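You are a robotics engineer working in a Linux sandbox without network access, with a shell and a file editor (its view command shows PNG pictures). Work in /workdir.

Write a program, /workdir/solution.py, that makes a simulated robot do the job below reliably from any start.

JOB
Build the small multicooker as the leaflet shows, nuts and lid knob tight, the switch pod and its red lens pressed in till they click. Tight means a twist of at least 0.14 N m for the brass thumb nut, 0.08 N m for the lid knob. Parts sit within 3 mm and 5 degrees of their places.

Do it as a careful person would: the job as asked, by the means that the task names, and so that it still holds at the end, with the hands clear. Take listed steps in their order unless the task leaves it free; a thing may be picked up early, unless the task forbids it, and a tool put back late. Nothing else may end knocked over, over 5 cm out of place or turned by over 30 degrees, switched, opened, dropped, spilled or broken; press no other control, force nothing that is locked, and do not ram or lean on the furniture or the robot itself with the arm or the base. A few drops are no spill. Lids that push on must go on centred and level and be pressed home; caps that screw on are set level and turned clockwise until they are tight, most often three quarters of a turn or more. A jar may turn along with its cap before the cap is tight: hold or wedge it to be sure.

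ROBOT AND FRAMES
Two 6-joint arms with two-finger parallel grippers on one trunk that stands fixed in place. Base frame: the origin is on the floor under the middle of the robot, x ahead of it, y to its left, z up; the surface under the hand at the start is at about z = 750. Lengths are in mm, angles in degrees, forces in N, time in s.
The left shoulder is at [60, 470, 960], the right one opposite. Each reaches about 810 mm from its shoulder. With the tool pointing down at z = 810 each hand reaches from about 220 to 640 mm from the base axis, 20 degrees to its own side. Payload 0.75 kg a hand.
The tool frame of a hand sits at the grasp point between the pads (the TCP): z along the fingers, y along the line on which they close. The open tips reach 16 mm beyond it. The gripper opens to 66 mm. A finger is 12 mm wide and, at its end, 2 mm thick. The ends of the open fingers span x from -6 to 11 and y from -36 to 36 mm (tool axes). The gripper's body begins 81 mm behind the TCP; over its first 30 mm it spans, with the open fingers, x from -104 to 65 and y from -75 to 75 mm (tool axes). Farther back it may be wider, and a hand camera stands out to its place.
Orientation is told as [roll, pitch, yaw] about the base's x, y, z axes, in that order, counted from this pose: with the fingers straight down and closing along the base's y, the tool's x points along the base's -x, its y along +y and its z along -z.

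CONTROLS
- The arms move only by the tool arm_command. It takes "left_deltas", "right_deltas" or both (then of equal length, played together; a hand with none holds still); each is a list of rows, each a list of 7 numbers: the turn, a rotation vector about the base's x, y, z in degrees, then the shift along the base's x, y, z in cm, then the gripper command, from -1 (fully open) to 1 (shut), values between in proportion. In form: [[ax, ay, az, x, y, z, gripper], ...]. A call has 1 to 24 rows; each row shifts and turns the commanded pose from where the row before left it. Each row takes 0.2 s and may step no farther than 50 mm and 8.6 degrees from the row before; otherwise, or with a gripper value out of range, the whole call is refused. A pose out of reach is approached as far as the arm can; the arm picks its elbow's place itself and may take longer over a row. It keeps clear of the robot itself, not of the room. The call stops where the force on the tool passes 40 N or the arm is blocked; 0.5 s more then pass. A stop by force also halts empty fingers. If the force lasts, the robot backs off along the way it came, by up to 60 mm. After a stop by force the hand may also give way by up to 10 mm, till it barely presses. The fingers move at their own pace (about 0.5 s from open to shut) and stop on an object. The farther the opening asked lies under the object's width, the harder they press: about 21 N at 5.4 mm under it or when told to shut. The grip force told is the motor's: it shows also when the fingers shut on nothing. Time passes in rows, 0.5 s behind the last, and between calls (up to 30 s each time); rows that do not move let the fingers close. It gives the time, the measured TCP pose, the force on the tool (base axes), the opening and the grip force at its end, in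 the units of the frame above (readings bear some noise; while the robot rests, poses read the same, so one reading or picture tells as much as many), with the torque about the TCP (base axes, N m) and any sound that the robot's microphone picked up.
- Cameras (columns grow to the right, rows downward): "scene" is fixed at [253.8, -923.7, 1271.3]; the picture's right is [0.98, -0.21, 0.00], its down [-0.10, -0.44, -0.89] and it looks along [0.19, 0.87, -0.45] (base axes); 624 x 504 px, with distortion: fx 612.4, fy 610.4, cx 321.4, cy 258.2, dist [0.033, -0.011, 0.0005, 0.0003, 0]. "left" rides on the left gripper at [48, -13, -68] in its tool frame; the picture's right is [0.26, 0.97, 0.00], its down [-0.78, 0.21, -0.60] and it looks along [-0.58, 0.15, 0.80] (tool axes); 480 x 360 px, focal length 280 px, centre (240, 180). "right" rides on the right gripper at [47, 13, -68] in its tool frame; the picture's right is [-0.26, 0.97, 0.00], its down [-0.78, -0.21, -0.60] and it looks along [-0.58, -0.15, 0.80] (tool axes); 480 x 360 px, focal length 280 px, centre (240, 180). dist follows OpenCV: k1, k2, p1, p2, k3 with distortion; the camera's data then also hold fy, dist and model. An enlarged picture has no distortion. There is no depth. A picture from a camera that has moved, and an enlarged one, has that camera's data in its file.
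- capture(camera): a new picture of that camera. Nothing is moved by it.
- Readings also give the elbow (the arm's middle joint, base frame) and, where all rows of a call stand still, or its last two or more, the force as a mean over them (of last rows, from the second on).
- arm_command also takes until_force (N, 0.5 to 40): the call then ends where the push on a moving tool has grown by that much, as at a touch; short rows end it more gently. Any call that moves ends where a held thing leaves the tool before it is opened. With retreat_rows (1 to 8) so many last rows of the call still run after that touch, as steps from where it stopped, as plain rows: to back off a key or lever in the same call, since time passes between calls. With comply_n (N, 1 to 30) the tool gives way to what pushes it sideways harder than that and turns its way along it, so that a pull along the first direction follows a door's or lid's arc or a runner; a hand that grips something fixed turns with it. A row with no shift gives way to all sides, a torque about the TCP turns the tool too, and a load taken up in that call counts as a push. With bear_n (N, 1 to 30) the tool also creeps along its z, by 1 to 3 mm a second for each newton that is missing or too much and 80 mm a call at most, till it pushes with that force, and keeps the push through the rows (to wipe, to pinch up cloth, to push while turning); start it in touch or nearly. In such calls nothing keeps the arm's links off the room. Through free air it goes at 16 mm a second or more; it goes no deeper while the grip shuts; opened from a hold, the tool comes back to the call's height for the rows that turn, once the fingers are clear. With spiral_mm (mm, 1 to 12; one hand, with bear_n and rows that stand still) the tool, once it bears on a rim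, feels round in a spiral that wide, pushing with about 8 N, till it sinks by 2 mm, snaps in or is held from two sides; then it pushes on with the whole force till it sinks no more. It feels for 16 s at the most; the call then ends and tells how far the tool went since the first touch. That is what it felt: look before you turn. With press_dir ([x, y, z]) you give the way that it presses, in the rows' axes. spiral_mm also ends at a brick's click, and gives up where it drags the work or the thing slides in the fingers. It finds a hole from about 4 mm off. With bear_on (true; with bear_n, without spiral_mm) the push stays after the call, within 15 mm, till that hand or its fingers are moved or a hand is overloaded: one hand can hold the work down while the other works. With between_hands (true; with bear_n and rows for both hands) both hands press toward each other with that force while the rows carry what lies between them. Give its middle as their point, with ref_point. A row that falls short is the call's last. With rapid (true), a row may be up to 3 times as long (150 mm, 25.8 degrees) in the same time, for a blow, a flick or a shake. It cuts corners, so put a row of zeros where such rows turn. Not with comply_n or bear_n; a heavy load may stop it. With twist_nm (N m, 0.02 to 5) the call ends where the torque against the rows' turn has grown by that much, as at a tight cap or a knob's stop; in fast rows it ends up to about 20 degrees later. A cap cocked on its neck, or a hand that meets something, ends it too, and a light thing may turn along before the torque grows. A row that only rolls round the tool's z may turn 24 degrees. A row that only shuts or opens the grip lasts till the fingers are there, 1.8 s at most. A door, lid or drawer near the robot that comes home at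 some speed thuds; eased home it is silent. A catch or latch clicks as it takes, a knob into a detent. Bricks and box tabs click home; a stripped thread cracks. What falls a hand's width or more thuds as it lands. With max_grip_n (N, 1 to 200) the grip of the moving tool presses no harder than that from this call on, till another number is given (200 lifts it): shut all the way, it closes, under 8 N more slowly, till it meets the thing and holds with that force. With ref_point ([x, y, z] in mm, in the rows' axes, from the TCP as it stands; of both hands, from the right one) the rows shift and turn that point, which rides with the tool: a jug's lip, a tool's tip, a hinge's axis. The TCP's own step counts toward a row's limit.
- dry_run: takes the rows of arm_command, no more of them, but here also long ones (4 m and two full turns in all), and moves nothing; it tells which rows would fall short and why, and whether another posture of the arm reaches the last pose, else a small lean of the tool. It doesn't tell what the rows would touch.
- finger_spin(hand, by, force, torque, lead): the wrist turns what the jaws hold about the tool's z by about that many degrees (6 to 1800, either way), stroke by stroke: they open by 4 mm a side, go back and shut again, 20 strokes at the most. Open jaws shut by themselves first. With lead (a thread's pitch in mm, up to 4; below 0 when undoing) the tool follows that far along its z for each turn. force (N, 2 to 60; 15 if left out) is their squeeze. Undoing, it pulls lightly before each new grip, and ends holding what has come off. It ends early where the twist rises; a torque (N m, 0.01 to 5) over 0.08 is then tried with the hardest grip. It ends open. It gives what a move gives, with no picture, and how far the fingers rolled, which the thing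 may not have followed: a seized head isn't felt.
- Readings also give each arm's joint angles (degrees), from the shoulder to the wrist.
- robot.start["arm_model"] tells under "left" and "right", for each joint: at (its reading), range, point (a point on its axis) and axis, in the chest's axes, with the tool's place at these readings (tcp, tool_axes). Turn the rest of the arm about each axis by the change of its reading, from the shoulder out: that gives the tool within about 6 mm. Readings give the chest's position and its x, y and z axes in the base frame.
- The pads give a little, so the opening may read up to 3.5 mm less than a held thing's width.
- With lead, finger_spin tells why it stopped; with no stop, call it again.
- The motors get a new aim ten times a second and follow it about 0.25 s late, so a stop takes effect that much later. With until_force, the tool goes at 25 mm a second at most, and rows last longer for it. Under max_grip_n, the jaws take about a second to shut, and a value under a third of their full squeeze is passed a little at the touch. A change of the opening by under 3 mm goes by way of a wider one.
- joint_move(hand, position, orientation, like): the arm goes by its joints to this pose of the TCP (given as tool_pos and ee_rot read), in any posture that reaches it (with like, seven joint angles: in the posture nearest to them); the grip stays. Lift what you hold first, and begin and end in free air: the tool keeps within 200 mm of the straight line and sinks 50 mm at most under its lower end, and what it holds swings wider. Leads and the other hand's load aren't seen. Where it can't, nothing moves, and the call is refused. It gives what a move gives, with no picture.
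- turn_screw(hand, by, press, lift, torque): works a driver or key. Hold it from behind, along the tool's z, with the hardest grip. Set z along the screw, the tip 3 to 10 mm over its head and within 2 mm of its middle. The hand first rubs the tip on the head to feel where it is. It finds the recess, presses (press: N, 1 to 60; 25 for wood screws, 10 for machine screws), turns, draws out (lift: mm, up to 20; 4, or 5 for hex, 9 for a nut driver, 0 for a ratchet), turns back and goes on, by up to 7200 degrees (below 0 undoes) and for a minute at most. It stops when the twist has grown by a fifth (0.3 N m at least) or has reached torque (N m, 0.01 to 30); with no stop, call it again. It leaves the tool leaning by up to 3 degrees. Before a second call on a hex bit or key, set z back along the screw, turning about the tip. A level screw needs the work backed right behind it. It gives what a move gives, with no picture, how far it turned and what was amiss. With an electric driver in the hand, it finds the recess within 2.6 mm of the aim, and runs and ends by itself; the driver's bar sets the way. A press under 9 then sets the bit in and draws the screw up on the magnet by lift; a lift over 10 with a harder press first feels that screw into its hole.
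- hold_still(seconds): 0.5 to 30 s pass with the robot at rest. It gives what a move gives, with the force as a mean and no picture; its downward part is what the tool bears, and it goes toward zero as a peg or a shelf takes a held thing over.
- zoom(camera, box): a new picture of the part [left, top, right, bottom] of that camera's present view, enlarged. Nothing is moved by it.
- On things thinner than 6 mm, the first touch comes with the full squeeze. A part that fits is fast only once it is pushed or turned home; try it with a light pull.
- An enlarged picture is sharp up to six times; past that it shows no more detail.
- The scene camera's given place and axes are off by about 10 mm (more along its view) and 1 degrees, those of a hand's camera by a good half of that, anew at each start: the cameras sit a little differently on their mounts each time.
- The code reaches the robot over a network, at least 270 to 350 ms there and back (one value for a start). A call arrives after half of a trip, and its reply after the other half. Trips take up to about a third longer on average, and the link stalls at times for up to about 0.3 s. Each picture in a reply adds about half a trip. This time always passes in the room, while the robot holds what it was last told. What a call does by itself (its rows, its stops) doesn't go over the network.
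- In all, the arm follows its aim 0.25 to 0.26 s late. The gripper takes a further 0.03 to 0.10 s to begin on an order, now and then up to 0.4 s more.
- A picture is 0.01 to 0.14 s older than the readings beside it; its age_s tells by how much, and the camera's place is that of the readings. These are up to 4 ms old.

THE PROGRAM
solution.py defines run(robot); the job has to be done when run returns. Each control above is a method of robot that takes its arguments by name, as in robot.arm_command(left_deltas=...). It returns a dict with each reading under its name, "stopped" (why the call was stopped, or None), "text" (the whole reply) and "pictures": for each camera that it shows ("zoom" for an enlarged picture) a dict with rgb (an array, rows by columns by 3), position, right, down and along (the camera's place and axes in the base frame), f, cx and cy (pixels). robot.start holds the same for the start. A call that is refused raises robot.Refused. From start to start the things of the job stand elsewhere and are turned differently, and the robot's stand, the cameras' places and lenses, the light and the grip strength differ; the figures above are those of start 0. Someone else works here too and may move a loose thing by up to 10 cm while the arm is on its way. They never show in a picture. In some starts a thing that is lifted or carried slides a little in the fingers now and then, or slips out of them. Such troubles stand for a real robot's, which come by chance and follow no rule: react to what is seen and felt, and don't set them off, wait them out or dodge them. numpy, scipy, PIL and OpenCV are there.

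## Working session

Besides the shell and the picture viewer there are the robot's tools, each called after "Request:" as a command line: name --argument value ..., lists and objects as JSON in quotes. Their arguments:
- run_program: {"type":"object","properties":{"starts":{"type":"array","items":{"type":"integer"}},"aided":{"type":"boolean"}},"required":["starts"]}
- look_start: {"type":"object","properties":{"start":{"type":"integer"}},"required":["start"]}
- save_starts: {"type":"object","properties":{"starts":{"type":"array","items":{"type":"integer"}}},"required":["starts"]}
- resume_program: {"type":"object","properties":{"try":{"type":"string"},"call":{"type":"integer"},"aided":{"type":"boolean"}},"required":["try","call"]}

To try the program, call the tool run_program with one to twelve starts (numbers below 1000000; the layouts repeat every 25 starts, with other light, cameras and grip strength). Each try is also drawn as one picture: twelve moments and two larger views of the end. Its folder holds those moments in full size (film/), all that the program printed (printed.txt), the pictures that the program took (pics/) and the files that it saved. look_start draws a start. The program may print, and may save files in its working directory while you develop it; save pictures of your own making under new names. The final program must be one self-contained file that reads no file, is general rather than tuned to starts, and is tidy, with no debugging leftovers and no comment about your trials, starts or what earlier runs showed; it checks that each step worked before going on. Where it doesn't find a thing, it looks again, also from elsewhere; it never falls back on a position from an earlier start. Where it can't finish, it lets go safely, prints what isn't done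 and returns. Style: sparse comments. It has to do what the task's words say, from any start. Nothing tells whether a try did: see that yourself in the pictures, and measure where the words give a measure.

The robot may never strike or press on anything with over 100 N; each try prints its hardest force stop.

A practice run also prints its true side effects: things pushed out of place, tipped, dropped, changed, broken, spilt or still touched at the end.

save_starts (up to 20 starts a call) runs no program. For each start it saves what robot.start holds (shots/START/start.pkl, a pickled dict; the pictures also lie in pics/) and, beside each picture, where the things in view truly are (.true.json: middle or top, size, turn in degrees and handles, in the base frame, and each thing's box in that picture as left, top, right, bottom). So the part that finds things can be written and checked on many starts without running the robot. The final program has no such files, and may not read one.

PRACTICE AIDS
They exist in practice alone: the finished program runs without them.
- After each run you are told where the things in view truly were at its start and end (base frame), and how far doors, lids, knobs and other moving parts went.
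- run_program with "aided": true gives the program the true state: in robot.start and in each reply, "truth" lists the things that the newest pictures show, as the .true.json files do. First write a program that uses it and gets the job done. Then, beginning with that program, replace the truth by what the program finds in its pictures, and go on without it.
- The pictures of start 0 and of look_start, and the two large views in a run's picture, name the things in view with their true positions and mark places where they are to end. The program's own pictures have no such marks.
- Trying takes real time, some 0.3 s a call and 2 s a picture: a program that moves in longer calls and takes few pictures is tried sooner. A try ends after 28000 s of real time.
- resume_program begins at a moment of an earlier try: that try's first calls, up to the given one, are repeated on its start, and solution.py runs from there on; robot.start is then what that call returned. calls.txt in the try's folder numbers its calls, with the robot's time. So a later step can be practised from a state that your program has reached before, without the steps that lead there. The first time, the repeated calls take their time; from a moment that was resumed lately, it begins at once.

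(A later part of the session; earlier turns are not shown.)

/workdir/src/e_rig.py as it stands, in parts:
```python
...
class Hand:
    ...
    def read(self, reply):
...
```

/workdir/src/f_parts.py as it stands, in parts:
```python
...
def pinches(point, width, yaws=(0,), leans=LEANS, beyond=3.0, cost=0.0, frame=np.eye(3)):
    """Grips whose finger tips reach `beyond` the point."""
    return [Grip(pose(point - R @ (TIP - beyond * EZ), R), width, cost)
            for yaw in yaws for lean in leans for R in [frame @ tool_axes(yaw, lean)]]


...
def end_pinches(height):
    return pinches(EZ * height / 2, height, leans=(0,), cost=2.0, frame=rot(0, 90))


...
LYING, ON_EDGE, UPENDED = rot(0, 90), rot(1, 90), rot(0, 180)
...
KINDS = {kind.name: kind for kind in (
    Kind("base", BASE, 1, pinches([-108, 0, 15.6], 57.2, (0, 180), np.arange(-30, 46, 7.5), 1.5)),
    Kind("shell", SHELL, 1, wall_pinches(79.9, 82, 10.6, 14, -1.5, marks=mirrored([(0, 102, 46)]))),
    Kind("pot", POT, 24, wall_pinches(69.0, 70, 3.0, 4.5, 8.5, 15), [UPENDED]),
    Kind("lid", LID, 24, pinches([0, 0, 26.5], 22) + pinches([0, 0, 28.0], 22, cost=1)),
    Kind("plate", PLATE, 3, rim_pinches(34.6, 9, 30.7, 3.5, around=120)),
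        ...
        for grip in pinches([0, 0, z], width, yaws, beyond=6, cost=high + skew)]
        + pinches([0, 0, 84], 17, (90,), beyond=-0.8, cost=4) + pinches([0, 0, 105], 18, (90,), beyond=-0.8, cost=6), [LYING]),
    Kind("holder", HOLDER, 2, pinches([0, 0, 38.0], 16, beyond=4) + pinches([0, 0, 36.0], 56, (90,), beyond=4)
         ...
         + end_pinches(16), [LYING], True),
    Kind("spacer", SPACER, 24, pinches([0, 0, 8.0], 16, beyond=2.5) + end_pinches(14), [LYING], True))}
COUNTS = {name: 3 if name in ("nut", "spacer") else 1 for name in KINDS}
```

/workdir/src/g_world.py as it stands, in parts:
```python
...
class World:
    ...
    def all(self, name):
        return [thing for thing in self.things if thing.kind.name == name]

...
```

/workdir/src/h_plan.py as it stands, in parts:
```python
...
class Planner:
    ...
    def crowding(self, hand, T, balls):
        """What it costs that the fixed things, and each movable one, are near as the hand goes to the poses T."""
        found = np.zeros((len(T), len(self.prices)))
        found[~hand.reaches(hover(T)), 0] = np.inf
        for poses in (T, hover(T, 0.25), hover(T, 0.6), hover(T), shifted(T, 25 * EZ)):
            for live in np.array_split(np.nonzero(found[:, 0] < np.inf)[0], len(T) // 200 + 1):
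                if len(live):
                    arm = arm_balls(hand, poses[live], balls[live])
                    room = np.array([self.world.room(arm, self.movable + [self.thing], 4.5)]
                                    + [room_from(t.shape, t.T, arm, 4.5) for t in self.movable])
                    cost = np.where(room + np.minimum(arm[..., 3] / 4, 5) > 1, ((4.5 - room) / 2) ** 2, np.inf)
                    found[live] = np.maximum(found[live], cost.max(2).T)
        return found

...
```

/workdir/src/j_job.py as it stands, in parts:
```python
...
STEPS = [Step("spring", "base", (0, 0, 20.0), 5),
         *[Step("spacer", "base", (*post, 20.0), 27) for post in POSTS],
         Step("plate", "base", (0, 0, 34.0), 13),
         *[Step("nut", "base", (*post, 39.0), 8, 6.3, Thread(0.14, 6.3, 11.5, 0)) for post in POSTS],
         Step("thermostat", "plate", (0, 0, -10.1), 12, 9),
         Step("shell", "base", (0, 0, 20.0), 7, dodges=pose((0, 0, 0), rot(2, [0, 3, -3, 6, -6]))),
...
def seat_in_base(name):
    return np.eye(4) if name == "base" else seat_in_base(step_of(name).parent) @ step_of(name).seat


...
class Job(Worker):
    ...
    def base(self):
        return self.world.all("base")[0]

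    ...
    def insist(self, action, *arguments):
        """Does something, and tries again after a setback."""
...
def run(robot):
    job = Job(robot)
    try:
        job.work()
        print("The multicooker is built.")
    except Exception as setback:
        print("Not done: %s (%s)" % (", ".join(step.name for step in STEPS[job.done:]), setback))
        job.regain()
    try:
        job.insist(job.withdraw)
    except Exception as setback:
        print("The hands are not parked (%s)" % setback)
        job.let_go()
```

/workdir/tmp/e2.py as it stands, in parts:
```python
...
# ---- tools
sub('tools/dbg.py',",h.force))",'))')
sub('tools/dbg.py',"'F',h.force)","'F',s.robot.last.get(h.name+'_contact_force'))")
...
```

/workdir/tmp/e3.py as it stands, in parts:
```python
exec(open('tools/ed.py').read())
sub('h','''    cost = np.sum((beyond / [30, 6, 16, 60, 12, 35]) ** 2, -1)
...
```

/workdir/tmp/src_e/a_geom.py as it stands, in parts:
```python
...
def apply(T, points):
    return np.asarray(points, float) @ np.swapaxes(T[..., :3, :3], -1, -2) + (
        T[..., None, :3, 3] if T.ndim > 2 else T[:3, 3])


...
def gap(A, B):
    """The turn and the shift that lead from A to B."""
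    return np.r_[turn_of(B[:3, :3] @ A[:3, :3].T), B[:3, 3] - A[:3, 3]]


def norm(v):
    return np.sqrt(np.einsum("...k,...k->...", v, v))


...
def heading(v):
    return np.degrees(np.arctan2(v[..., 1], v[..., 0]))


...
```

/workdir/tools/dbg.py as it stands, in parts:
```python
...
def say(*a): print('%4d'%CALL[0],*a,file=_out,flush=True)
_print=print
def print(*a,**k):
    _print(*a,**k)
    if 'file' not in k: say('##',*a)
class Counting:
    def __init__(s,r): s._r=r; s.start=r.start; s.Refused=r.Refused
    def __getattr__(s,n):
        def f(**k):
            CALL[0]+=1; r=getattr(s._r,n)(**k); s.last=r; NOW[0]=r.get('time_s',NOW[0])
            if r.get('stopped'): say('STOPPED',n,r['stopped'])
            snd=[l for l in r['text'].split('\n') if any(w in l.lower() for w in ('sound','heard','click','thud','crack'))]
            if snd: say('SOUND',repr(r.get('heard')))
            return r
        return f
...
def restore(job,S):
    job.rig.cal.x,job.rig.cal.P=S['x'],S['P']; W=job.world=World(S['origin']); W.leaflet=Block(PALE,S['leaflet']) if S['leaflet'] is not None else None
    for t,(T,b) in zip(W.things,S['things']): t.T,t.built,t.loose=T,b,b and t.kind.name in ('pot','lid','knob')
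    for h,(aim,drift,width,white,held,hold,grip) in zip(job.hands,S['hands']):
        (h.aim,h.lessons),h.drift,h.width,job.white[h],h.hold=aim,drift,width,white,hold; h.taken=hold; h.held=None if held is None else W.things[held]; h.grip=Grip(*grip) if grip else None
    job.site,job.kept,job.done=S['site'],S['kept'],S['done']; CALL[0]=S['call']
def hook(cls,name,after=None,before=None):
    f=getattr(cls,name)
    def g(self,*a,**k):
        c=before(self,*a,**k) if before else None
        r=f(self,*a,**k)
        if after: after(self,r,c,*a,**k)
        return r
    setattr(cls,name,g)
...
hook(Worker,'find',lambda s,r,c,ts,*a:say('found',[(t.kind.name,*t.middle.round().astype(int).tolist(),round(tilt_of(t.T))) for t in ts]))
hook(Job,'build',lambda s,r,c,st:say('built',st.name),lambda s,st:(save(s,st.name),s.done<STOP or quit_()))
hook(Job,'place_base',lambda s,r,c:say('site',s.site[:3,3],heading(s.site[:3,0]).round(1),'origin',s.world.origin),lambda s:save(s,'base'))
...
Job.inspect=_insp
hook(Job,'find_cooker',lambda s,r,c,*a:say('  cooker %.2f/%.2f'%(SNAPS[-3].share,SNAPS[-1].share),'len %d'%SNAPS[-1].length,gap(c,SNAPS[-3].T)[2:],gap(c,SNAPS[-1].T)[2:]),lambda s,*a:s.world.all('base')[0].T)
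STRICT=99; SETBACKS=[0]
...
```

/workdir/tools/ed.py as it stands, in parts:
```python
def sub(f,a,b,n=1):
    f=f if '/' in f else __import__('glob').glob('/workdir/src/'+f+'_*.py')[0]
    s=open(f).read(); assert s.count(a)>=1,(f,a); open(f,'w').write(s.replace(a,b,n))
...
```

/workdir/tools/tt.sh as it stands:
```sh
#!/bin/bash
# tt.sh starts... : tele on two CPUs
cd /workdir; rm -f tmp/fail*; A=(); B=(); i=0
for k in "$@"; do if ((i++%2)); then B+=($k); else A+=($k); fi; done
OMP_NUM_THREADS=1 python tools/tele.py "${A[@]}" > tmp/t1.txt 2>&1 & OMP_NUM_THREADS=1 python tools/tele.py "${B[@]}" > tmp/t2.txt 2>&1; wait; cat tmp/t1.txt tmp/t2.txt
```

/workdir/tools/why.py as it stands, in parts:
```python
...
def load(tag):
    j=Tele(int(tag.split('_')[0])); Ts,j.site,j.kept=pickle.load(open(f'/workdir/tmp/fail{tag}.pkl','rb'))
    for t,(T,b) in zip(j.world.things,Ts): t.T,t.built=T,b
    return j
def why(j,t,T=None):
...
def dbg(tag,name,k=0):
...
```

```bash
cd /workdir && cat src/g_world.py
```

```text
# ---------------------------------------------------------------- what is where

class Thing:
    """A part and its pose, which is None while it is lost; `last` then tells where it was."""

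    def __init__(self, kind, T=None):
        self.kind, self.shape, self.T = kind, kind.shape, T
        self.built, self.loose, self.clicked, self.last = False, False, False, None

    @property
    def middle(self):
        return apply(self.T, self.kind.middle)

    def lose(self, where):
        self.T, self.last = None, np.r_[where[:2], MAT_Z]


class World:
    """The mat, the fixtures and the parts; `shunned` holds the hands and tool poses with which something has failed."""

    def __init__(self, origin):
        self.origin = origin
        self.things = [Thing(kind) for kind in KINDS.values() for _ in range(COUNTS[kind.name])]
        self.obstacles = [(MAT, pose(origin))]
        self.leaflet, self.shunned = None, []

    def all(self, name):
        return [thing for thing in self.things if thing.kind.name == name]

    def solids(self, skip=()):
        return [(FIXTURES, pose(self.origin))] + [(t.shape, t.T) for t in self.things if t.T is not None and t not in skip]

    def inset(self, points):
        """How far inside the mat's edge the points lie."""
        p = np.asarray(points)[..., :2] - self.origin[:2]
        return np.minimum(p - MAT_LOW, MAT_HIGH - p).min(-1)

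    def floor(self, points):
        return np.where(self.inset(points) > 0, MAT_Z, TABLE_Z)

    def decks(self, point):
        """The heights of those built parts under the point on which a small part can lie."""
        return [t.T[2, 3] + z for name, radius, z in (("base", 77, 20.0), ("plate", 50, 14.0)) for t in self.all(name)
                if t.built and norm((point - t.T[:3, 3])[:2]) < radius]

    def spots(self, pitch):
        """Points all over that part of the table on which things may lie."""
        xs, ys = np.meshgrid(np.arange(-212, 250, pitch), np.arange(-580, 581, pitch), indexing="ij")
        points = np.stack([xs, ys, 0 * xs], -1) + self.origin
        points[..., 2] = self.floor(points)
        return points

    def open_space(self, skip, kept):
        """A function that tells how far points on the table lie from anything there and from the outlines `kept`."""
        spots = self.spots(3.0)
        free = np.pad(np.ones(np.array(spots.shape[:2]) - 2, np.uint8), 1)

        def cells(points):
            return (points - spots[0, 0])[..., [1, 0]] / 3.0

        outlines = [apply(T, piece.edges[:, :3]) for shape, T in self.solids(skip) for piece in shape.pieces]
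        for outline in outlines + list(kept) + [self.leaflet.corners]:
            cv2.fillConvexPoly(free, cv2.convexHull(cells(outline).round().astype(np.int32)), 0)
        space = cv2.distanceTransform(free, cv2.DIST_L2, 5) * 3.0
        return lambda points: sample(space, cells(points) + 0.5)

    def laid(self, kind, R, xy):
        """The pose in which a part with the axes R rests with its middle over xy."""
        T = pose(np.r_[xy[:2], 0] - R @ kind.middle, R)
        points = apply(T, kind.shape.points)
        return shifted(T, EZ * np.max(self.floor(points) - points[:, 2]))

    def fence_leaflet(self):
        """Keeps the hands out of the place behind the parts where the leaflet leans."""
        points = np.vstack([apply(t.T, t.kind.hull) for t in self.things if t.T is not None]) - self.origin
        front = max(208, points[np.abs(points[:, 1]) < 280, 0].max(initial=0) + 8)
        corners = mirrored([(front, 300, -12), (front + 115, 300, 260), (front + 400, 300, 260), (front + 400, 300, -12)])
        self.leaflet = Block(PALE, corners + self.origin)

    def room(self, balls, skip=(), within=12.0):
        """The room that each ball has, counted up to `within`."""
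        (x, y, z), r = np.moveaxis(balls[..., :3], -1, 0), balls[..., 3]
        found = np.minimum.reduce([r + within, z - TABLE_Z, np.maximum(x - 140, z - 860),
                                   np.maximum(np.hypot(x - 60, np.abs(y) - 470) - 105, z - 1000)]) - r
        if self.leaflet:
            found = np.minimum(found, self.leaflet.distance(balls[..., :3].reshape(-1, 3)).reshape(r.shape) - r)
        for shape, T in self.obstacles + self.solids(skip):
            found = np.minimum(found, room_from(shape, T, balls, within))
        return found


def room_from(shape, T, balls, within):
    """The room that the shape at T leaves each ball, counted up to `within`."""
    found, centre = np.full(balls.shape[:-1], within), apply(T, shape.centre)
    near = sum((balls[..., k] - centre[k]) ** 2 for k in range(3)) < (shape.radius + within + balls[..., 3]) ** 2
    if near.any():
        balls = balls[near]
        found[near] = shape.distance(apply(inv(T), balls[:, :3]), balls[:, 3] + within) - balls[:, 3]
    return found


# ---------------------------------------------------------------- finding things in pictures

def find_mat(views, lines_at):
    """The origin of the mat: that crossing of its grid which puts its edges where they show."""
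    share = np.linspace(0.03, 0.97, 24)[:, None]
    corners = np.array([MAT_LOW, (MAT_HIGH[0], MAT_LOW[1]), MAT_HIGH, (MAT_LOW[0], MAT_HIGH[1])])
    edge = np.vstack([a + share * (b - a) for a, b in zip(corners, np.roll(corners, -1, 0))])
    inward = np.repeat([(0, 1), (-1, 0), (0, -1), (1, 0)], len(share), 0)
    origins = np.array(list(itertools.product(range(5, 15), range(-6, 7)))) * GRID + lines_at - [3.8, 8.9]
    score = np.zeros(len(origins))
    for view, side in itertools.product(views, (1, -1)):
        xy = origins[:, None] + edge + side * 20 * inward
        uv = view.project(np.dstack([xy, np.full(xy.shape[:2], MAT_Z)]))
        score += side * np.sum((view.likeness(BLUE, uv) - 0.4) * view.frames(uv), 1)
    return np.r_[origins[score.argmax()], MAT_Z]


def colour_share(shape, T, views, others=()):
    """How well the colours in the pictures agree with the shape at T."""
    pick = np.arange(0, len(shape.skin), len(shape.skin) // 150 + 1)
    points, normals = apply(T, shape.skin[pick, :3] + 0.4 * shape.skin[pick, 3:]), shape.skin[pick, 3:] @ T[:3, :3].T
    total, weights = 0.0, 1e-6
    for view in views:
        weight = np.maximum(np.sum(unit(view.camera[:3, 3] - points) * normals, 1), 0)
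        weight *= view.shows(points, [(shape, T)] + list(others))
        for colour in set(shape.colours[pick]):
            total += np.sum(view.likeness(colour, view.project(points)) * weight * (shape.colours[pick] == colour))
        weights += weight.sum()
    return total / weights


def proposals(world, kind, views, others, near, within):
    """Places, the likeliest first, where the pictures show the colours of this kind of part."""
    shape = kind.shape
    pitch = np.clip(shape.radius / 4, 4, 10)
    spots = world.spots(pitch)
    wanted = norm(spots - near)[..., None] < within if near is not None else np.ones(spots.shape[:2] + (1,), bool)
    spots, best = spots[wanted[..., 0]], np.full(wanted.shape[:2], -1.0)
    masks = [view.free.copy() for view in views]
    for (view, mask), (other, T) in itertools.product(zip(views, masks), others):
        for piece in other.pieces:
            view.cover(apply(T, piece.edges[::3, :3]), mask)
    for rest in kind.rests[:2]:
        top = np.nonzero((shape.skin[:, 3:] @ rest[2] > 0.3) & ~shape.blocks(shape.skin[:, :3] + 0.3 * shape.skin[:, 3:], 2000 * rest[2]))[0]
        top = top[np.linspace(0, len(top) - 1, int(np.clip(shape.radius / 2, 6, 30))).astype(int)]
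        lowest = (kind.hull @ rest[2]).min()
        inner = (shape.skin[top, :3] - kind.middle) @ rest.T
        inner[:, 2] = shape.skin[top, :3] @ rest[2] - lowest
        inner = (rot(2, 137.5 * np.arange(len(top)) - heading(inner)) @ inner[..., None])[..., 0]
        outer = ring_points(norm(inner[:, :2]).max() + 0.6 * inner[:, 2].max() + 5, inner[:, 2].mean(), 6)
        colours = np.r_[shape.colours[top], np.full(6, np.bincount(shape.colours[top]).argmax())]
        signs = np.r_[np.full(len(top), 1 / len(top)), np.full(6, -0.6 / 6)]
        total, weights = np.zeros(len(spots)), np.zeros(len(spots))
        for view, mask in zip(views, masks):
            seen = np.nonzero(sample(mask, view.project(spots + EZ * inner[:, 2].mean())))[0]
            uv = view.project(spots[seen, None] + np.r_[inner, outer])
            free = sample(mask, uv)
            value = sum((view.likeness(c, uv[:, colours == c]) * free[:, colours == c]) @ signs[colours == c] for c in set(colours))
            weight = (view.f / norm(spots[seen] - view.camera[:3, 3])) ** 2
            total[seen] += weight * value
            weights[seen] += weight * (free[:, :len(top)].mean(1))
        best[wanted[..., 0]] = np.maximum(best[wanted[..., 0]], total / (weights + 0.3))
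    peaks = (best >= cv2.dilate(best, np.ones((7, 7)))) & (best > 0.12)
    return world.spots(pitch)[peaks][np.argsort(-best[peaks])]


def best_views(views, point, radius, others, count=3):
    points = point + np.r_[ring_points(0.7 * radius, 0, 8), [EZ * radius / 2]]
    worth = np.array([view.shows(points, others).mean() * view.scale(point) ** 0.7 for view in views])
    return [views[k] for k in np.argsort(-worth)[:count] if worth[k] > 0.3 * worth.max()]


def stances(world, kind, spot):
    """The poses in which the part may rest about the spot, in groups, each with its likelihood and sway."""
    inset, reach = world.inset(spot), norm(kind.hull[:, :2]).max()
    levels = [z for z, there in ((MAT_Z, inset > -12), (TABLE_Z, inset < -3)) if there] + world.decks(spot)
    downhill = unit(np.array([world.inset(spot - e) - world.inset(spot + e) for e in np.eye(3)]))
    steepest = min(np.degrees(np.arctan(1.2 * (MAT_Z - TABLE_Z) / reach)), 30)
    tilts = np.linspace(0, steepest, 3 if steepest > 12 else 2)[1:] if -reach - 5 < inset < 12 else ()
    for k, rest in enumerate(kind.rests):
        Rs = rot(2, kind.headings(rest, 10 if kind.shape.radius > 50 else 24 if kind.round else 15)) @ rest
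        for z in levels:
            Ts = pose(spot * [1, 1, 0] - Rs @ kind.middle, Rs)
            yield shifted(Ts, EZ * (z - (kind.hull @ rest[2]).min() - Ts[0, 2, 3])), (1, 0.8, 0.7)[min(k, 2)], kind.sway
        for tilt in tilts if k < 2 else ():
            yield [world.laid(kind, rotvec(tilt * np.cross(EZ, downhill)) @ R, spot) for R in Rs], (0.9, 0.7)[k], 4.0


def evidence(shape, views, T, offsets, blurred):
    """How much speaks for the shape at T shifted by each offset, when it may lie `blurred` mm off."""
    total = 0.0
    for view in views:
        level = int(np.clip(np.round(np.log2(blurred * view.scale(apply(T, shape.centre)))), 0, 4))
        on, whole = view.support(view.lines(shape, T, most=200), T, offsets, level)
        total = total + on - 0.25 * whole
    return total


def hunt(shape, views, T, spread, others, reach):
    """As `snap`, but also from the likeliest level shifts within reach, lest the lines catch on the wrong edges."""
    offsets = np.array(list(itertools.product(*[np.linspace(-reach, reach, 13)] * 2, [0])))
    scores = np.float32(evidence(shape, views, T, offsets, reach / 8)).reshape(13, 13)
    peaks = np.nonzero((scores >= cv2.dilate(scores, np.ones((3, 3)))).ravel())[0]
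    fits = [refine(shape, views, shifted(T, offsets[k]), T, spread, others, 1.0) for k in peaks[np.argsort(-scores.ravel()[peaks])[:3]]]
    return max(fits + [snap(shape, views, T, spread, others, 0.6 * reach)], key=lambda fit: fit.share)


def merit_of(shape, fit, views, others):
    least = 2.5 * shape.radius * views[0].scale(fit.T[:3, 3])
    return fit.share * colour_share(shape, fit.T, views, others) ** 0.4 * fit.length / np.hypot(fit.length, least)


def search(world, kind, views, spot, others, before=None):
    """The merit and the best fit of this kind of part about the spot, be it as `before` or resting in any way."""
    shape = kind.shape
    others = [(s, T) for s, T in others if norm(apply(T, s.centre) - spot) < s.radius + shape.radius + 120]
    views = best_views(views, spot + kind.middle / 2 if before is None else apply(before, kind.middle), shape.radius, others)
    if not views:
        return 0.0, None
    pitch = np.clip(shape.radius / 8, 2, 4.5)
    offsets = np.array(list(itertools.product(*[np.arange(-4, 5) * pitch] * 2, [0])))

    def settled(T, likely, sway):
        spread = about(spread_of([sway, sway, 8], [5, 5, 0.5 + 0.4 * sway]), T, apply(T, shape.centre))
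        fit = refine(shape, views, T, T, spread, others, 1.6 * pitch)
        if fit.share > 0.25:
            fit = refine(shape, views, fit.T, T, spread, others, 0.7 * pitch)
        return (fit.share - 0.3) * fit.length * likely, fit, likely, sway

    tries = []
    for Ts, likely, sway in stances(world, kind, spot):
        scores = np.array([evidence(shape, views[:2], T, offsets, 0.6 * pitch) for T in Ts])
        for rank, k in enumerate(np.argsort(-scores.max(1))[:2]):
            tries.append((scores[k].max() * likely * 0.8 ** rank, shifted(Ts[k], offsets[scores[k].argmax()]), likely, sway))
    tries.sort(key=lambda t: -t[0])
    found = [settled(*t[1:]) for t in tries[:1] + [t for t in tries[1:5] if t[0] > 0.5 * tries[0][0]]]
    if before is not None:
        found.append(settled(before, 1.1, 0.4 if tilt_of(before) < 2 else 3.0))
    _, fit, likely, sway = max(found, key=lambda f: f[0])
    if not kind.round and tilt_of(fit.T) < 35 and fit.share > 0.25:
        Ts = fit.T @ pose((0, 0, 0), rot(2, kind.headings(np.eye(3), 200 / shape.radius)))
        scores = np.array([evidence(shape, views, T, np.zeros((1, 3)), 2.0)[0] for T in Ts])
        peaks = np.nonzero((scores >= np.roll(scores, 1)) & (scores >= np.roll(scores, -1)))[0]
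        found += [settled(Ts[k], likely, sway) for k in peaks[np.argsort(-scores[peaks])[:3]]]
    fit = max(found, key=lambda f: f[0])[1]
    return merit_of(shape, fit, views, others), fit


def about(spread, T, pivot):
    """The covariance of the pose T from one whose turns are about the pivot."""
    lever = np.eye(6)
    lever[3:, :3] = np.radians(np.cross(np.eye(3), T[:3, 3] - pivot)).T
    return lever @ spread @ lever.T


def detect(world, thing, views, near=None, within=0.0, tries=5):
    """Looks for a part in the pictures, away from the other parts; returns its merit and pose."""
    others, best = world.solids([thing]), (0.0, None)
    spots = list(proposals(world, thing.kind, views, others, near, within)[:tries])
    for spot in spots if near is None else [np.r_[near[:2], world.floor(near)]] + spots:
        merit, fit = search(world, thing.kind, views, spot, others)
        if merit > best[0]:
            points = apply(fit.T, thing.shape.points[::7])
            inside = [s.distance(apply(inv(T), points), 0).min() for s, T in others]
            if min(inside) > -4 or thing.kind.name == "paddle":
                best = merit, fit.T
        if best[0] > 0.4:
            break
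    return best
```

View /workdir/tmp/fail7_0.png

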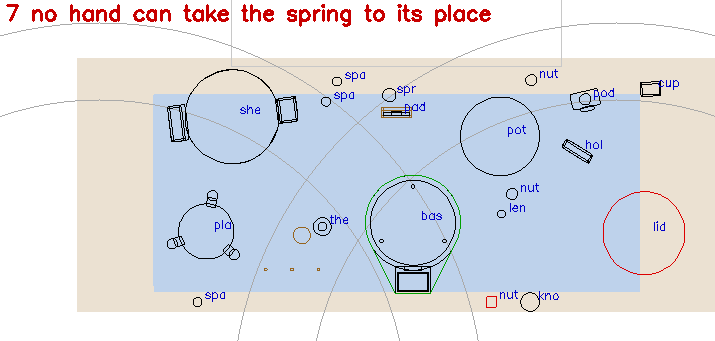

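View /workdir/tmp/fail9_17.png

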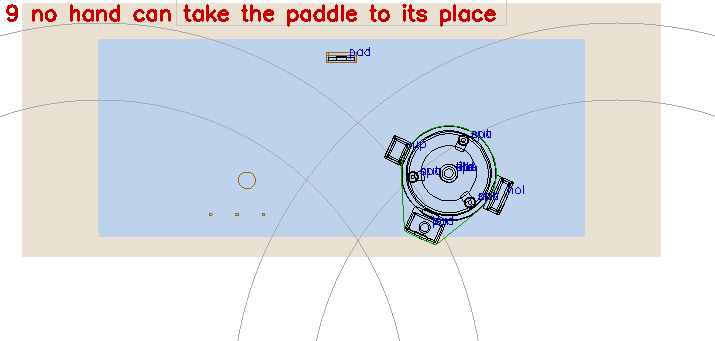

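```bash
cd /workdir && cat > tmp/w2.py <<'E'
import sys; sys.argv=sys.argv[:1]
exec(open('/workdir/tools/why.py').read())
j=load('7_2')
W=j.world
W.things=[t for t in W.things if t.kind.name in('spacer','base','spring')]
for t in W.all('spacer'):
    if not t.built: why(j,t)
j=load('7_0'); W=j.world
W.things=[t for t in W.things if t.kind.name in('base','spring')]
why(j,W.all('spring')[0])
dbg('7_2','spacer',0); dbg('7_2','spacer',1)
dbg('9_17','paddle')
E
timeout 550 python tmp/w2.py
```

```text
spacer [251. 291. 757.] tilt 0 d [262, 785] front 679.0 cost 0.024665603
   room 5.5 left tilt 0 elbow 139 hover ok True stage 0 ball [-1.7 13.6 15.   1. ] table
   room 5.5 left tilt 0 elbow 139 hover ok True stage 0 ball [-1.7 13.6 15.   1. ] table
   room 5.5 left tilt 0 elbow 139 hover ok True stage 0 ball [-1.7 13.6 15.   1. ] table
   room 4.9 left tilt 8 elbow 135 hover ok True stage 0 ball [ 6.9 13.6 15.   1. ] table
spacer [652.  37. 757.] tilt 0 d [733, 779] front 679.0 cost inf
   room -1.7 left tilt 49 elbow 42 hover ok True stage 0 ball [  7.7 -18.6  -4.    5.4] mat
   room -1.7 left tilt 49 elbow 45 hover ok True stage 0 ball [  7.7 -18.6  -4.    5.4] mat
   room -5.0 left tilt 52 elbow 47 hover ok True stage 0 ball [ 51. -13. -79.  19.] mat
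   room -5.0 left tilt 52 elbow 50 hover ok False stage 0 ball [ 51. -13. -79.  19.] mat
spring [627.  -58.  769.9] tilt 0 d [775, 701] front 679.0 cost inf
   room -0.5 right tilt 38 elbow 41 hover ok True stage 0 ball [ 7.7 22.4 -4.   5.4] fix
   room -1.4 right tilt 41 elbow 47 hover ok True stage 0 ball [  8.1  24.8 -13.    7.5] fix
   room -1.7 right tilt 38 elbow 41 hover ok True stage 0 ball [  8.1  24.8 -13.    7.5] fix
   room -2.6 right tilt 45 elbow 53 hover ok True stage 0 ball [  8.1  24.8 -13.    7.5] fix
-- 7_2 spacer [251. 291. 757.] first [ 0. inf] last [0.4 0. ]
  first leans [-38, -30, -22, -15, -7, 0, 7, 15, 23, 30, 38, 41, 45] 
  last [-52, -45, -38, -30, -22, -15, -7, 0, 7, 15, 23, 30, 38, 41, 45, 49, 53, 56]
  rest [0. 0. 1.] 112 [-45, -38, -30, -22, -15, -7, 0, 7, 15, 23, 30, 38, 41, 45, 49, 53]
  rest [0. 1. 0.] 660 [-90, -82, -75, -68, -60, -52, -45, -38, 45, 49, 53, 56, 60, 63, 68, 75, 83, 90]
-- 7_2 spacer [652.  37. 757.] first [inf inf] last [0.4 0. ]
spacer [652.  37. 757.] tilt 0 d [733, 779] front 679.0 cost inf
   room -14.3 left tilt 52 elbow 44 hover ok True stage 0 ball [ -2.  56. -88.  30.] shell
   room -18.5 left tilt 56 elbow 47 hover ok True stage 0 ball [ -2.  56. -88.  30.] shell
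   room -20.2 left tilt 49 elbow 45 hover ok True stage 2 ball [ -2.  56. -88.  30.] shell
   room -22.3 left tilt 60 elbow 51 hover ok True stage 0 ball [ -2.  56. -88.  30.] shell
  first leans [] 
  last [-52, -45, -38, -30, -22, -15, -7, 0, 7, 15, 23, 30, 38, 41, 45, 49, 53, 56]
  rest [0. 0. 1.] 112 [-45, -38, -30, -22, -15, -7, 0, 7, 15, 23, 30, 38, 41, 45, 49, 53]
  rest [0. 1. 0.] 660 [-90, -82, -75, -68, -60, -52, -45, -38, 45, 49, 53, 56, 60, 63, 68, 75, 83, 90]
-- 9_17 paddle [693.   29.  829.2] first [18.1  inf] last [inf  0.]
  first leans [-90, -71, -54, -42, -35, -33, 33, 35, 38, 42, 43, 54, 71, 90] 
  last [-90, -82, -76, -75, -71, -68, -63, -60, -55, -54, -52, -45, -43, -42, -38, -35, -33, -31, -30, -29, -28, -26, -25, -23, -22, -21, -18, -17, -16, -15, -14, -12, -11, -9, -8, -7, -6, -5, -4, -3, -1, 0, 1, 3, 4, 5, 6, 7, 8, 9, 11, 12, 14, 15, 16, 17, 18, 21, 22, 23, 25, 26, 28, 29, 30, 33, 35, 38, 41, 42, 43, 45, 49, 52, 53, 54, 55, 56, 60, 63, 68, 71, 75, 76, 83, 90, 135]
  rest [0. 0. 1.] 603 [-90, -82, -76, -75, -71, -68, -63, -60, -55, -54, -52, -45, -43, -42, -38, -35, -33, -31, -30, -29, -28, -26, -25, -23, -22, -21, -18, -17, -16, -15, -14, -12, -11, -9, -8, -7, -6, -5, -4, -3, -1, 0, 1, 3, 4, 5, 6, 7, 8, 9, 11, 12, 14, 15, 16, 17, 18, 21, 22, 23, 25, 26, 28, 29, 30, 31, 33, 35, 38, 41, 42, 43, 45, 49, 52, 53, 54, 55, 56, 60, 63, 68, 71, 75, 76, 83, 90, 135]
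  rest [0. 1. 0.] 687 [-18, 0, 135]
```

```bash
cd /workdir && cp -r src tmp/src_f && cat tools/ed.py && cat > tmp/e7.py <<'E'
exec(open('tools/ed.py').read())
sub('h',"""                    cost = np.where(room + np.minimum(arm[..., 3] / 4, 5) > 1, ((4.5 - room) / 2) ** 2, np.inf)
""","""                    bare = room + np.minimum(arm[..., 3] / 4, 5)
                    cost = np.where(bare > -1, ((4.5 - room) / 2) ** 2 + 50 * (bare < 1), np.inf)
""")
sub('f',"""        + pinches([0, 0, 84], 17, (90,), beyond=-0.8, cost=4) + pinches([0, 0, 105], 18, (90,), beyond=-0.8, cost=6), [LYING]),""",
"""        + [grip for z, high in ((84, 4), (105, 6), (119, 7)) for yaws, skew in (((90,), 0), ((79, 101), 3), ((68, 112), 6))
           for grip in pinches([0, 0, z], 18, yaws, beyond=skew / 3 - 0.8, cost=high + skew)], [LYING]),""")
sub('f',"""pinches([0, 0, 8.0], 16, beyond=2.5) + end_pinches(14)""","""pinches([0, 0, 8.0], 16, beyond=2.5) + pinches([0, 0, 10.5], 16, beyond=2.5, cost=1.5)
         + end_pinches(14)""")
E
python tmp/e7.py; timeout 560 tools/tt.sh 7 9 v
```

```text
def sub(f,a,b,n=1):
    f=f if '/' in f else __import__('glob').glob('/workdir/src/'+f+'_*.py')[0]
    s=open(f).read(); assert s.count(a)>=1,(f,a); open(f,'w').write(s.replace(a,b,n))
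def between(f,a,b,new):
    f=f if '/' in f else __import__('glob').glob('/workdir/src/'+f+'_*.py')[0]
    s=open(f).read(); i=s.index(a); j=s.index(b,i) if b else len(s); open(f,'w').write(s[:i]+new+s[j:])
== start 7 ok origin [445. -71.] site [ 395. -101.] 0 missing [] 165s
   base:r(t0>0 e84>100) paddle:r(t41>49 e54>78)>[ 429. -373.] spring:r(t38>38 e41>98) spacer:l(t45>45 e46>58)>[293.  29.] spacer:r(t0>0 e60>62) plate:l(t0>0 e114>115)>[343. 219.] plate:l(t0>0 e115>113)>[333. 199.] shell:l(t1>2 e48>109)>[483. 289.] spacer:l(t45>45 e39>53)>[473.  59.] spacer:l(t7>8 e56>48) spacer:l(t0>0 e139>79)>[293.  29.] spacer:r(t0>0 e59>99) plate:l(t22>22 e112>45) nut:r(t0>0 e101>61) nut:r(t0>0 e133>145)>[ 285. -426.] nut:r(t41>49 e114>65)>[ 573. -481.] nut:r(t0>0 e76>70) nut:r(t8>7 e34>118)>[ 323. -271.] nut:r(t0>0 e125>98) thermostat:r(t15>15 e48>95)>[ 563. -491.] thermostat:r(t0>0 e79>79) shell:l(t15>15 e72>43) pod:r(t8>8 e66>103) press:r(t8>0 e101>99) lens:r(t0>0 e106>98) press:r(t8>0 e102>99) pot:r(t9>8 e98>103 sk9) lid:r(t9>0 e125>72) knob:r(t0>0 e143>69) cup:r(t8>8 e58>54) holder:r(t0>0 e88>98) paddle:r(t45>45 e79>117) 32
== start 9 ok origin [545.  29.] site [ 485. -166.] -24 missing [] 131s
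   thermostat:r(t49>49 e38>68)>[393. -11.] pot:r(t9>8 e38>66 sk9)>[ 663. -291.] paddle:l(t75>19 e38>71)>[439. 417.] pot:r(t9>8 e67>98 sk9) knob:r(t45>45 e44>60)>[ 583. -504.] knob:r(t45>45 e65>66)>[ 433. -361.] cup:r(t8>8 e103>32) paddle:r(t45>45 e67>123) 35
```

```bash
cd /workdir && ls shots/0 shots/0/pics; python -c "
import json,glob
for f in sorted(glob.glob('shots/0/pics/*.true.json'))[:3]:
    d=json.load(open(f)); print(f,str(d)[:1500])
"; ls runs | tail -20; cat tools/build.py; cat tmp/exp2.py | head -40
```

```text
shots/0:
pics
start.pkl

shots/0/pics:
000_left.json
000_left.png
000_left.true.json
000_right.json
000_right.png
000_right.true.json
000_scene.json
000_scene.png
000_scene.true.json
shots/0/pics/000_left.true.json {'time_s': 0.0, 'things': [{'name': 'ceramic spacer', 'centre': [336.0, 174.0, 769.0], 'size': [15.0, 15.0, 14.0], 'yaw': -58.0, 'tilt': 0, 'foot_top_z': [762.0, 776.0]}, {'name': 'ceramic spacer', 'centre': [300.0, 142.0, 769.0], 'size': [15.0, 15.0, 14.0], 'yaw': -96.0, 'tilt': 0, 'foot_top_z': [762.0, 776.0]}, {'name': 'ceramic spacer', 'centre': [590.0, 161.0, 769.0], 'size': [15.0, 15.0, 14.0], 'yaw': 115.0, 'tilt': 0, 'foot_top_z': [762.0, 776.0], 'box': [146, 155, 160, 170]}, {'name': 'coil spring', 'centre': [495.0, 175.0, 770.0], 'size': [24.0, 23.0, 16.0], 'yaw': 6.0, 'tilt': 0, 'foot_top_z': [762.0, 778.0], 'box': [161, 91, 184, 115]}, {'name': 'heating plate', 'centre': [348.0, 380.0, 769.0], 'size': [133.0, 123.0, 14.0], 'yaw': -90.0, 'tilt': 0, 'foot_top_z': [762.0, 776.0], 'box': [347, 0, 474, 83]}, {'name': 'round thermostat', 'centre': [387.0, 153.0, 774.0], 'size': [32.0, 32.0, 24.0], 'yaw': 61.0, 'tilt': 0, 'foot_top_z': [762.0, 785.0], 'box': [146, 0, 181, 15]}, {'name': 'cooker shell', 'centre': [535.0, 332.0, 806.0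], 'size': [233.0, 169.0, 88.0], 'yaw': -90.0, 'tilt': 0, 'foot_top_z': [762.0, 850.0], 'box': [190, 98, 375, 248]}, {'name': 'small black pot', 'centre': [557.0, -160.0, 800.0], 'size': [143.0, 143.0, 76.0], 'yaw': -166.0, 'tilt': 0, 'foot_top_z': [762.0, 838.0]}, {'name': 'steel lid', 'centre': [337.0, -390.0, 782.0], 'size': [150.0, 150.0, 41.0], 'yaw': -115.0, 'tilt': 0, 'foot_top_z': [762.0, 803.0]}, {'name': 'drip cup', 'centre': [594.0, 
shots/0/pics/000_right.true.json {'time_s': 0.0, 'things': [{'name': 'ceramic spacer', 'centre': [336.0, 174.0, 769.0], 'size': [15.0, 15.0, 14.0], 'yaw': -58.0, 'tilt': 0, 'foot_top_z': [762.0, 776.0]}, {'name': 'ceramic spacer', 'centre': [300.0, 142.0, 769.0], 'size': [15.0, 15.0, 14.0], 'yaw': -96.0, 'tilt': 0, 'foot_top_z': [762.0, 776.0]}, {'name': 'ceramic spacer', 'centre': [590.0, 161.0, 769.0], 'size': [15.0, 15.0, 14.0], 'yaw': 115.0, 'tilt': 0, 'foot_top_z': [762.0, 776.0]}, {'name': 'coil spring', 'centre': [495.0, 175.0, 770.0], 'size': [24.0, 23.0, 16.0], 'yaw': 6.0, 'tilt': 0, 'foot_top_z': [762.0, 778.0]}, {'name': 'heating plate', 'centre': [348.0, 380.0, 769.0], 'size': [133.0, 123.0, 14.0], 'yaw': -90.0, 'tilt': 0, 'foot_top_z': [762.0, 776.0]}, {'name': 'round thermostat', 'centre': [387.0, 153.0, 774.0], 'size': [32.0, 32.0, 24.0], 'yaw': 61.0, 'tilt': 0, 'foot_top_z': [762.0, 785.0]}, {'name': 'cooker shell', 'centre': [535.0, 332.0, 806.0], 'size': [233.0, 169.0, 88.0], 'yaw': -90.0, 'tilt': 0, 'foot_top_z': [762.0, 850.0]}, {'name': 'small black pot', 'centre': [557.0, -160.0, 800.0], 'size': [143.0, 143.0, 76.0], 'yaw': -166.0, 'tilt': 0, 'foot_top_z': [762.0, 838.0], 'box': [224, 156, 360, 271]}, {'name': 'steel lid', 'centre': [337.0, -390.0, 782.0], 'size': [150.0, 150.0, 41.0], 'yaw': -115.0, 'tilt':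 0, 'foot_top_z': [762.0, 803.0], 'box': [0, 12, 82, 156]}, {'name': 'drip cup', 'centre': [594.0, -439.0, 768.0], 'size': [24.0, 36.0, 36.0], 'yaw': -92.0, 'tilt': 0, 'foot_top_z': 
shots/0/pics/000_scene.true.json {'time_s': 0.0, 'things': [{'name': 'ceramic spacer', 'centre': [336.0, 174.0, 769.0], 'size': [15.0, 15.0, 14.0], 'yaw': -58.0, 'tilt': 0, 'foot_top_z': [762.0, 776.0], 'box': [250, 225, 258, 234]}, {'name': 'ceramic spacer', 'centre': [300.0, 142.0, 769.0], 'size': [15.0, 15.0, 14.0], 'yaw': -96.0, 'tilt': 0, 'foot_top_z': [762.0, 776.0], 'box': [233, 233, 242, 243]}, {'name': 'ceramic spacer', 'centre': [590.0, 161.0, 769.0], 'size': [15.0, 15.0, 14.0], 'yaw': 115.0, 'tilt': 0, 'foot_top_z': [762.0, 776.0], 'box': [377, 217, 386, 226]}, {'name': 'coil spring', 'centre': [495.0, 175.0, 770.0], 'size': [24.0, 23.0, 16.0], 'yaw': 6.0, 'tilt': 0, 'foot_top_z': [762.0, 778.0], 'box': [328, 216, 339, 228]}, {'name': 'heating plate', 'centre': [348.0, 380.0, 769.0], 'size': [133.0, 123.0, 14.0], 'yaw': -90.0, 'tilt': 0, 'foot_top_z': [762.0, 776.0], 'box': [222, 181, 279, 207]}, {'name': 'round thermostat', 'centre': [387.0, 153.0, 774.0], 'size': [32.0, 32.0, 24.0], 'yaw': 61.0, 'tilt': 0, 'foot_top_z': [762.0, 785.0], 'box': [273, 221, 290, 236]}, {'name': 'cooker shell', 'centre': [535.0, 332.0, 806.0], 'size': [233.0, 169.0, 88.0], 'yaw': -90.0, 'tilt': 0, 'foot_top_z': [762.0, 850.0], 'box': [298, 147, 377, 212]}, {'name': 'small black pot', 'centre': [557.0, -160.0, 800.0], 'size': [143.0, 143.0, 76.0], 'yaw': -166.0, 'tilt': 0, 'foot_top_z': [762.0, 838.0], 'box': [374, 246, 472, 325]}, {'name': 'steel lid', 'centre': [337.0, -390.0, 782.0], 'size': [150.0, 150.0, 41.0], '
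040_start3
040_start4
040_start5
040_start6
040_start7
040_start8
040_start9
041_start0
042_start0
042_start10
042_start2
042_start3
042_start5
042_start6
043_start0
043_start10
043_start2
043_start4
043_start5
043_start9
import sys,glob,base64
src=''.join(open(f).read() for f in sorted(glob.glob('/workdir/src/*.py')))
for extra in sys.argv[1:]:
    if extra.endswith('.pkl'): src+='\nRESUME=%r\n'%base64.b64encode(open(extra,'rb').read())
    elif '=' in extra: src+='\n'+extra+'\n'
    else: src+='\n\n'+open(extra).read()
open('/workdir/solution.py','w').write(src)
compile(src,'solution.py','exec'); print(len(src.splitlines()),'lines')
def tr(job,*names):
    r=job.rig.robot.capture(camera='scene')
    say('TRUTH',[(t['name'],t.get('centre'),t.get('tilt'),t.get('yaw')) for t in r.get('truth',[]) if any(n in t['name'] for n in names)])
def bear(job,h,tag,steps,until='snap'):
    rig=job.rig; T0=h.tool; rig.sounds=[]
    lever=norm((h.tool[:3,3]-h.chain.shoulder)[:2]); 
    rig.follow({h:[h.q+[0,0.05,0,0,0,0]]},touching=True)
    for k in range(steps):
        aim=h.aim+[0,np.degrees(2.0/lever),0,0,0,0]
        rig.send({h:[h.row(gap(h.command(h.aim),h.command(aim))),h.row()]}); h.aim=aim
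        say(tag,k,gap(T0,h.tool),h.force,rig.sounds)
        if until in rig.sounds: break
def main(job):
    job.survey(); job.place_base(); W=job.world; rig=job.rig
    job.build(step_of('pod'))
    step=step_of('lens'); t=W.all('lens')[0]; pod=W.all('pod')[0]
    move=job.fetch(t,step=step); h=move.hand
    job.travel(h,shifted(move.goal,(step.entry-step.free+12)*EZ)@inv(h.hold))
    for k in range(4):
        seat=job.line_up(step,h,0); z=job.lower(h,seat,3.0)
        v=[job.look_closely(h,apply(h.tool@h.hold,t.kind.middle)-5*EZ,22)]
        job.size_up(h,v,W.solids([t])); T=h.tool@h.hold
        f=snap(POD,v,pod.T,about(spread_of([.25,.25,.5],[1.5,1.5,1.5]),pod.T,seat[:3,3]),[(t.shape,T)],2.5)
        off=apply(inv(f.T@step.seat),T[:3,3]); say('LOWERED',z,'seen',off,f.share)
        if off[2]<5.5 and norm(off[:2])<2: break
        job.line(h,shifted(seat,13*EZ)@inv(h.hold),5.0)
    job.release(h); t.built=True
    v=[job.look(h),job.look_closely(h,t.middle,25)]
    job.find_parent(step,v,W.solids()); seat=job.seat(step)
    f=snap(LENS,v,shifted(seat,2*EZ),about(spread_of(4,[1,1,2]),seat,apply(seat,[0,0,10])),W.solids([t]),2.5)
    say('LENS rests',gap(seat,f.T),f.share); t.T=f.T
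    rig.set_fingers(h,1.0)
    R=h.tool[:3,:3]; top=pose(apply(t.T,[0,0,14])-7*R[:,2]-R@TIP,R)
    job.settle(h,shifted(top,5*EZ),12.0,0.8)
    job.line(h,shifted(top,1*EZ),3.0,touching=True)
    bear(job,h,'POKE',10); tr(job,'pod','lens')
    job.line(h,shifted(h.tool,12*EZ),5.0,touching=True); job.line(h,hover(h.tool),20.0)
    t.T=seat
    pl=Planner(W,job.hands,pod,job.kept,W.things); cost,turn=pl.first
    hh,g=np.unravel_index(cost.argmin(),cost.shape); h=job.hands[hh]
```

```bash
cd /workdir && python -c "
import json,glob
d=json.load(open('shots/0/pics/000_scene.true.json'))
for t in d['things']: print(t)
"; ls runs/040_start1 | head -30; ls runs/040_start1/film | head -30; tail -5 runs/040_start1/printed.txt
```

```text
{'name': 'ceramic spacer', 'centre': [336.0, 174.0, 769.0], 'size': [15.0, 15.0, 14.0], 'yaw': -58.0, 'tilt': 0, 'foot_top_z': [762.0, 776.0], 'box': [250, 225, 258, 234]}
{'name': 'ceramic spacer', 'centre': [300.0, 142.0, 769.0], 'size': [15.0, 15.0, 14.0], 'yaw': -96.0, 'tilt': 0, 'foot_top_z': [762.0, 776.0], 'box': [233, 233, 242, 243]}
{'name': 'ceramic spacer', 'centre': [590.0, 161.0, 769.0], 'size': [15.0, 15.0, 14.0], 'yaw': 115.0, 'tilt': 0, 'foot_top_z': [762.0, 776.0], 'box': [377, 217, 386, 226]}
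{'name': 'coil spring', 'centre': [495.0, 175.0, 770.0], 'size': [24.0, 23.0, 16.0], 'yaw': 6.0, 'tilt': 0, 'foot_top_z': [762.0, 778.0], 'box': [328, 216, 339, 228]}
{'name': 'heating plate', 'centre': [348.0, 380.0, 769.0], 'size': [133.0, 123.0, 14.0], 'yaw': -90.0, 'tilt': 0, 'foot_top_z': [762.0, 776.0], 'box': [222, 181, 279, 207]}
{'name': 'round thermostat', 'centre': [387.0, 153.0, 774.0], 'size': [32.0, 32.0, 24.0], 'yaw': 61.0, 'tilt': 0, 'foot_top_z': [762.0, 785.0], 'box': [273, 221, 290, 236]}
{'name': 'cooker shell', 'centre': [535.0, 332.0, 806.0], 'size': [233.0, 169.0, 88.0], 'yaw': -90.0, 'tilt': 0, 'foot_top_z': [762.0, 850.0], 'box': [298, 147, 377, 212]}
{'name': 'small black pot', 'centre': [557.0, -160.0, 800.0], 'size': [143.0, 143.0, 76.0], 'yaw': -166.0, 'tilt': 0, 'foot_top_z': [762.0, 838.0], 'box': [374, 246, 472, 325]}
{'name': 'steel lid', 'centre': [337.0, -390.0, 782.0], 'size': [150.0, 150.0, 41.0], 'yaw': -115.0, 'tilt': 0, 'foot_top_z': [762.0, 803.0], 'box': [237, 385, 368, 480]}
{'name': 'drip cup', 'centre': [594.0, -439.0, 768.0], 'size': [24.0, 36.0, 36.0], 'yaw': -92.0, 'tilt': 0, 'foot_top_z': [750.0, 786.0], 'box': [510, 409, 554, 450]}
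{'name': 'paddle holder', 'centre': [613.0, -385.0, 785.0], 'size': [16.0, 56.0, 46.0], 'yaw': -19.0, 'tilt': 0, 'foot_top_z': [762.0, 808.0], 'box': [513, 356, 540, 411]}
{'name': 'rice paddle', 'centre': [593.0, 29.0, 829.0], 'size': [46.0, 8.0, 135.0], 'yaw': -90.0, 'tilt': 1, 'foot_top_z': [762.0, 897.0], 'box': [399, 184, 411, 246]}
{'name': 'brass thumb nut', 'centre': [430.0, -95.0, 771.0], 'size': [20.0, 19.0, 18.0], 'yaw': 12.0, 'tilt': 0, 'foot_top_z': [762.0, 780.0], 'box': [323, 284, 336, 300]}
{'name': 'brass thumb nut', 'centre': [288.0, 22.0, 771.0], 'size': [20.0, 19.0, 18.0], 'yaw': -64.0, 'tilt': 0, 'foot_top_z': [762.0, 780.0], 'box': [229, 259, 241, 273]}
{'name': 'brass thumb nut', 'centre': [406.0, -258.0, 771.0], 'size': [20.0, 19.0, 18.0], 'yaw': 176.0, 'tilt': 0, 'foot_top_z': [762.0, 780.0], 'box': [330, 344, 344, 363]}
{'name': 'switch pod', 'centre': [596.0, -304.0, 785.0], 'size': [50.0, 35.0, 46.0], 'yaw': -12.0, 'tilt': 0, 'foot_top_z': [762.0, 808.0], 'box': [461, 329, 506, 368]}
calls.txt
film
film.png
joints.pkl
log.pkl
pics
printed.txt
solution.py
state_1000.pkl
state_1010.pkl
state_1023.pkl
state_1042.pkl
state_106.pkl
state_125.pkl
state_149.pkl
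state_168.pkl
state_255.pkl
state_352.pkl
state_37.pkl
state_426.pkl
state_457.pkl
state_485.pkl
state_505.pkl
state_571.pkl
state_623.pkl
state_642.pkl
state_654.pkl
state_668.pkl
state_756.pkl
state_767.pkl
00_0s.png
01_88s.png
02_137s.png
03_225s.png
04_320s.png
05_497s.png
06_687s.png
07_1006s.png
08_1181s.png
09_1460s.png
10_1709s.png
11_2030s.png
Setback: the cup has slid in the fingers
Setback: the fingers do not get round the paddle
Setback: the fingers do not get round the paddle
Setback: the paddle has slid in the fingers
done 18 calls 1042 t=2030 cpu=267 wall=4001
```

```bash
cd /workdir && python - <<'E'
s=open('tools/dbg.py').read()
s=s.replace("""            if r.get('stopped'): say""","""            for t in r.get('truth') or []: TRUTH.setdefault(t['name'],{}).setdefault(CALL[0],[]).append(t)
            if r.get('stopped'): say""")
s=s.replace("class Counting:","TRUTH={}\nclass Counting:")
s=s.replace("hook(Job,'build',lambda s,r,c,st:say('built',st.name)","hook(Job,'build',lambda s,r,c,st:say('built',st.name,truth_of(s,st))")
s=s.replace("""SNAPS[-3].share,SNAPS[-1].share),'len %d'%SNAPS[-1].length,gap(c,SNAPS[-3].T)[2:],gap(c,SNAPS[-1].T)[2:])""","""SNAPS[-4].share,max(SNAPS[-2].share,SNAPS[-1].share)),'len %d'%SNAPS[-1].length,gap(c,s.base.T)[2:])""")
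s=s.replace("t.T,t.built,t.loose=T,b,b and t.kind.name in ('pot','lid','knob')","t.T,t.built,t.loose,t.clicked=T,b,b and t.kind.name in ('pot','lid','knob'),b and t.kind.name in ('pod','lens')")
s=s.replace("    job.insist(job.withdraw)\n","    job.insist(job.withdraw); end_report(job)\n")
s+='''
NAMES=dict(spring='spring',spacer='spacer',plate='heating plate',nut='thumb nut',thermostat='thermostat',shell='shell',pod='switch pod',lens='lens',pot='black pot',lid='steel lid',knob='knob',cup='drip cup',holder='paddle holder',paddle='rice paddle',base='base')
def truth_off(job,name,T):
    recs=[(c,v) for n,d in TRUTH.items() if NAMES[name] in n for c,v in d.items()]
    if not recs: return None
    c,v=max(recs,key=lambda r:r[0]); P=KINDS[name].shape.points; want=apply(T,(P.min(0)+P.max(0))/2)
    t=min(v,key=lambda t:norm(np.array(t['centre'])-want)); n=KINDS[name].turns
    yaw=0 if n==24 else ((t['yaw']+90-heading(T[:3,0]))+180/n)%(360/n)-180/n
    return (np.array(t['centre'])-want)@T[:3,:3],t['tilt'],yaw,CALL[0]-c
def truth_of(job,st):
    r=truth_off(job,st.name,job.base.T@seat_in_base(st.parent)@st.seat)
    return '' if r is None else 'TRUE %s tilt %s yaw %.0f age %d'%r
def end_report(job):
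    if not TRUTH: return
    for c in ('left','right','scene'): job.rig.robot.capture(camera=c)
    out=[]
    for st in [None]+STEPS[:job.done]:
        r=truth_off(job,st.name,job.base.T@seat_in_base(st.parent)@st.seat) if st else truth_off(job,'base',job.base.T)
        say('END',st.name if st else 'base',r)
        if r and (norm(r[0])>2.4 or 3<r[1]<177 or abs(r[2])>3): out.append('%s %s t%s y%.0f a%d'%(st.name if st else 'base',*r))
    _print('OFF',out)
hook(Worker,'press',lambda s,r,c,t:say('PRESSED',t.kind.name,r))
hook(Job,'gauge',lambda s,r,c,*a:say('  gauge',r))
'''
open('tools/dbg.py','w').write(s)
E
grep -n "snap(\|hunt(" src/j_job.py | head -5; python tools/build.py tools/dbg.py
```

```text
222:        stayed = snap(cooker, views, T, spread_of([0.2, 0.2, 0.4], [1, 1, 0.6]), others, 1.6)
223:        moved = hunt(cooker, views, T, spread_of([0.2, 0.2, 1.6], [4, 4, 0.6]), others, 8.0)
226:        moved = max(moved, snap(cooker, views, turned, spread_of([0.2, 0.2, 1.5], [1.5, 1.5, 0.6]), others, 1.6), key=lambda f: f.share)
291:        fit = snap(self.cooker(), views, T, about(spread_of([0.3, 0.3, 0.5], [1, 1, 1.5]), T, seat), [(thing.shape, held)], 2.5)
372:        fit = snap(thing.shape, views, T, about(spread_of(0.5, [2.5, 2.5, 1.0]), T, T[:3, 3]), (), 4.0)
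2709 lines
```

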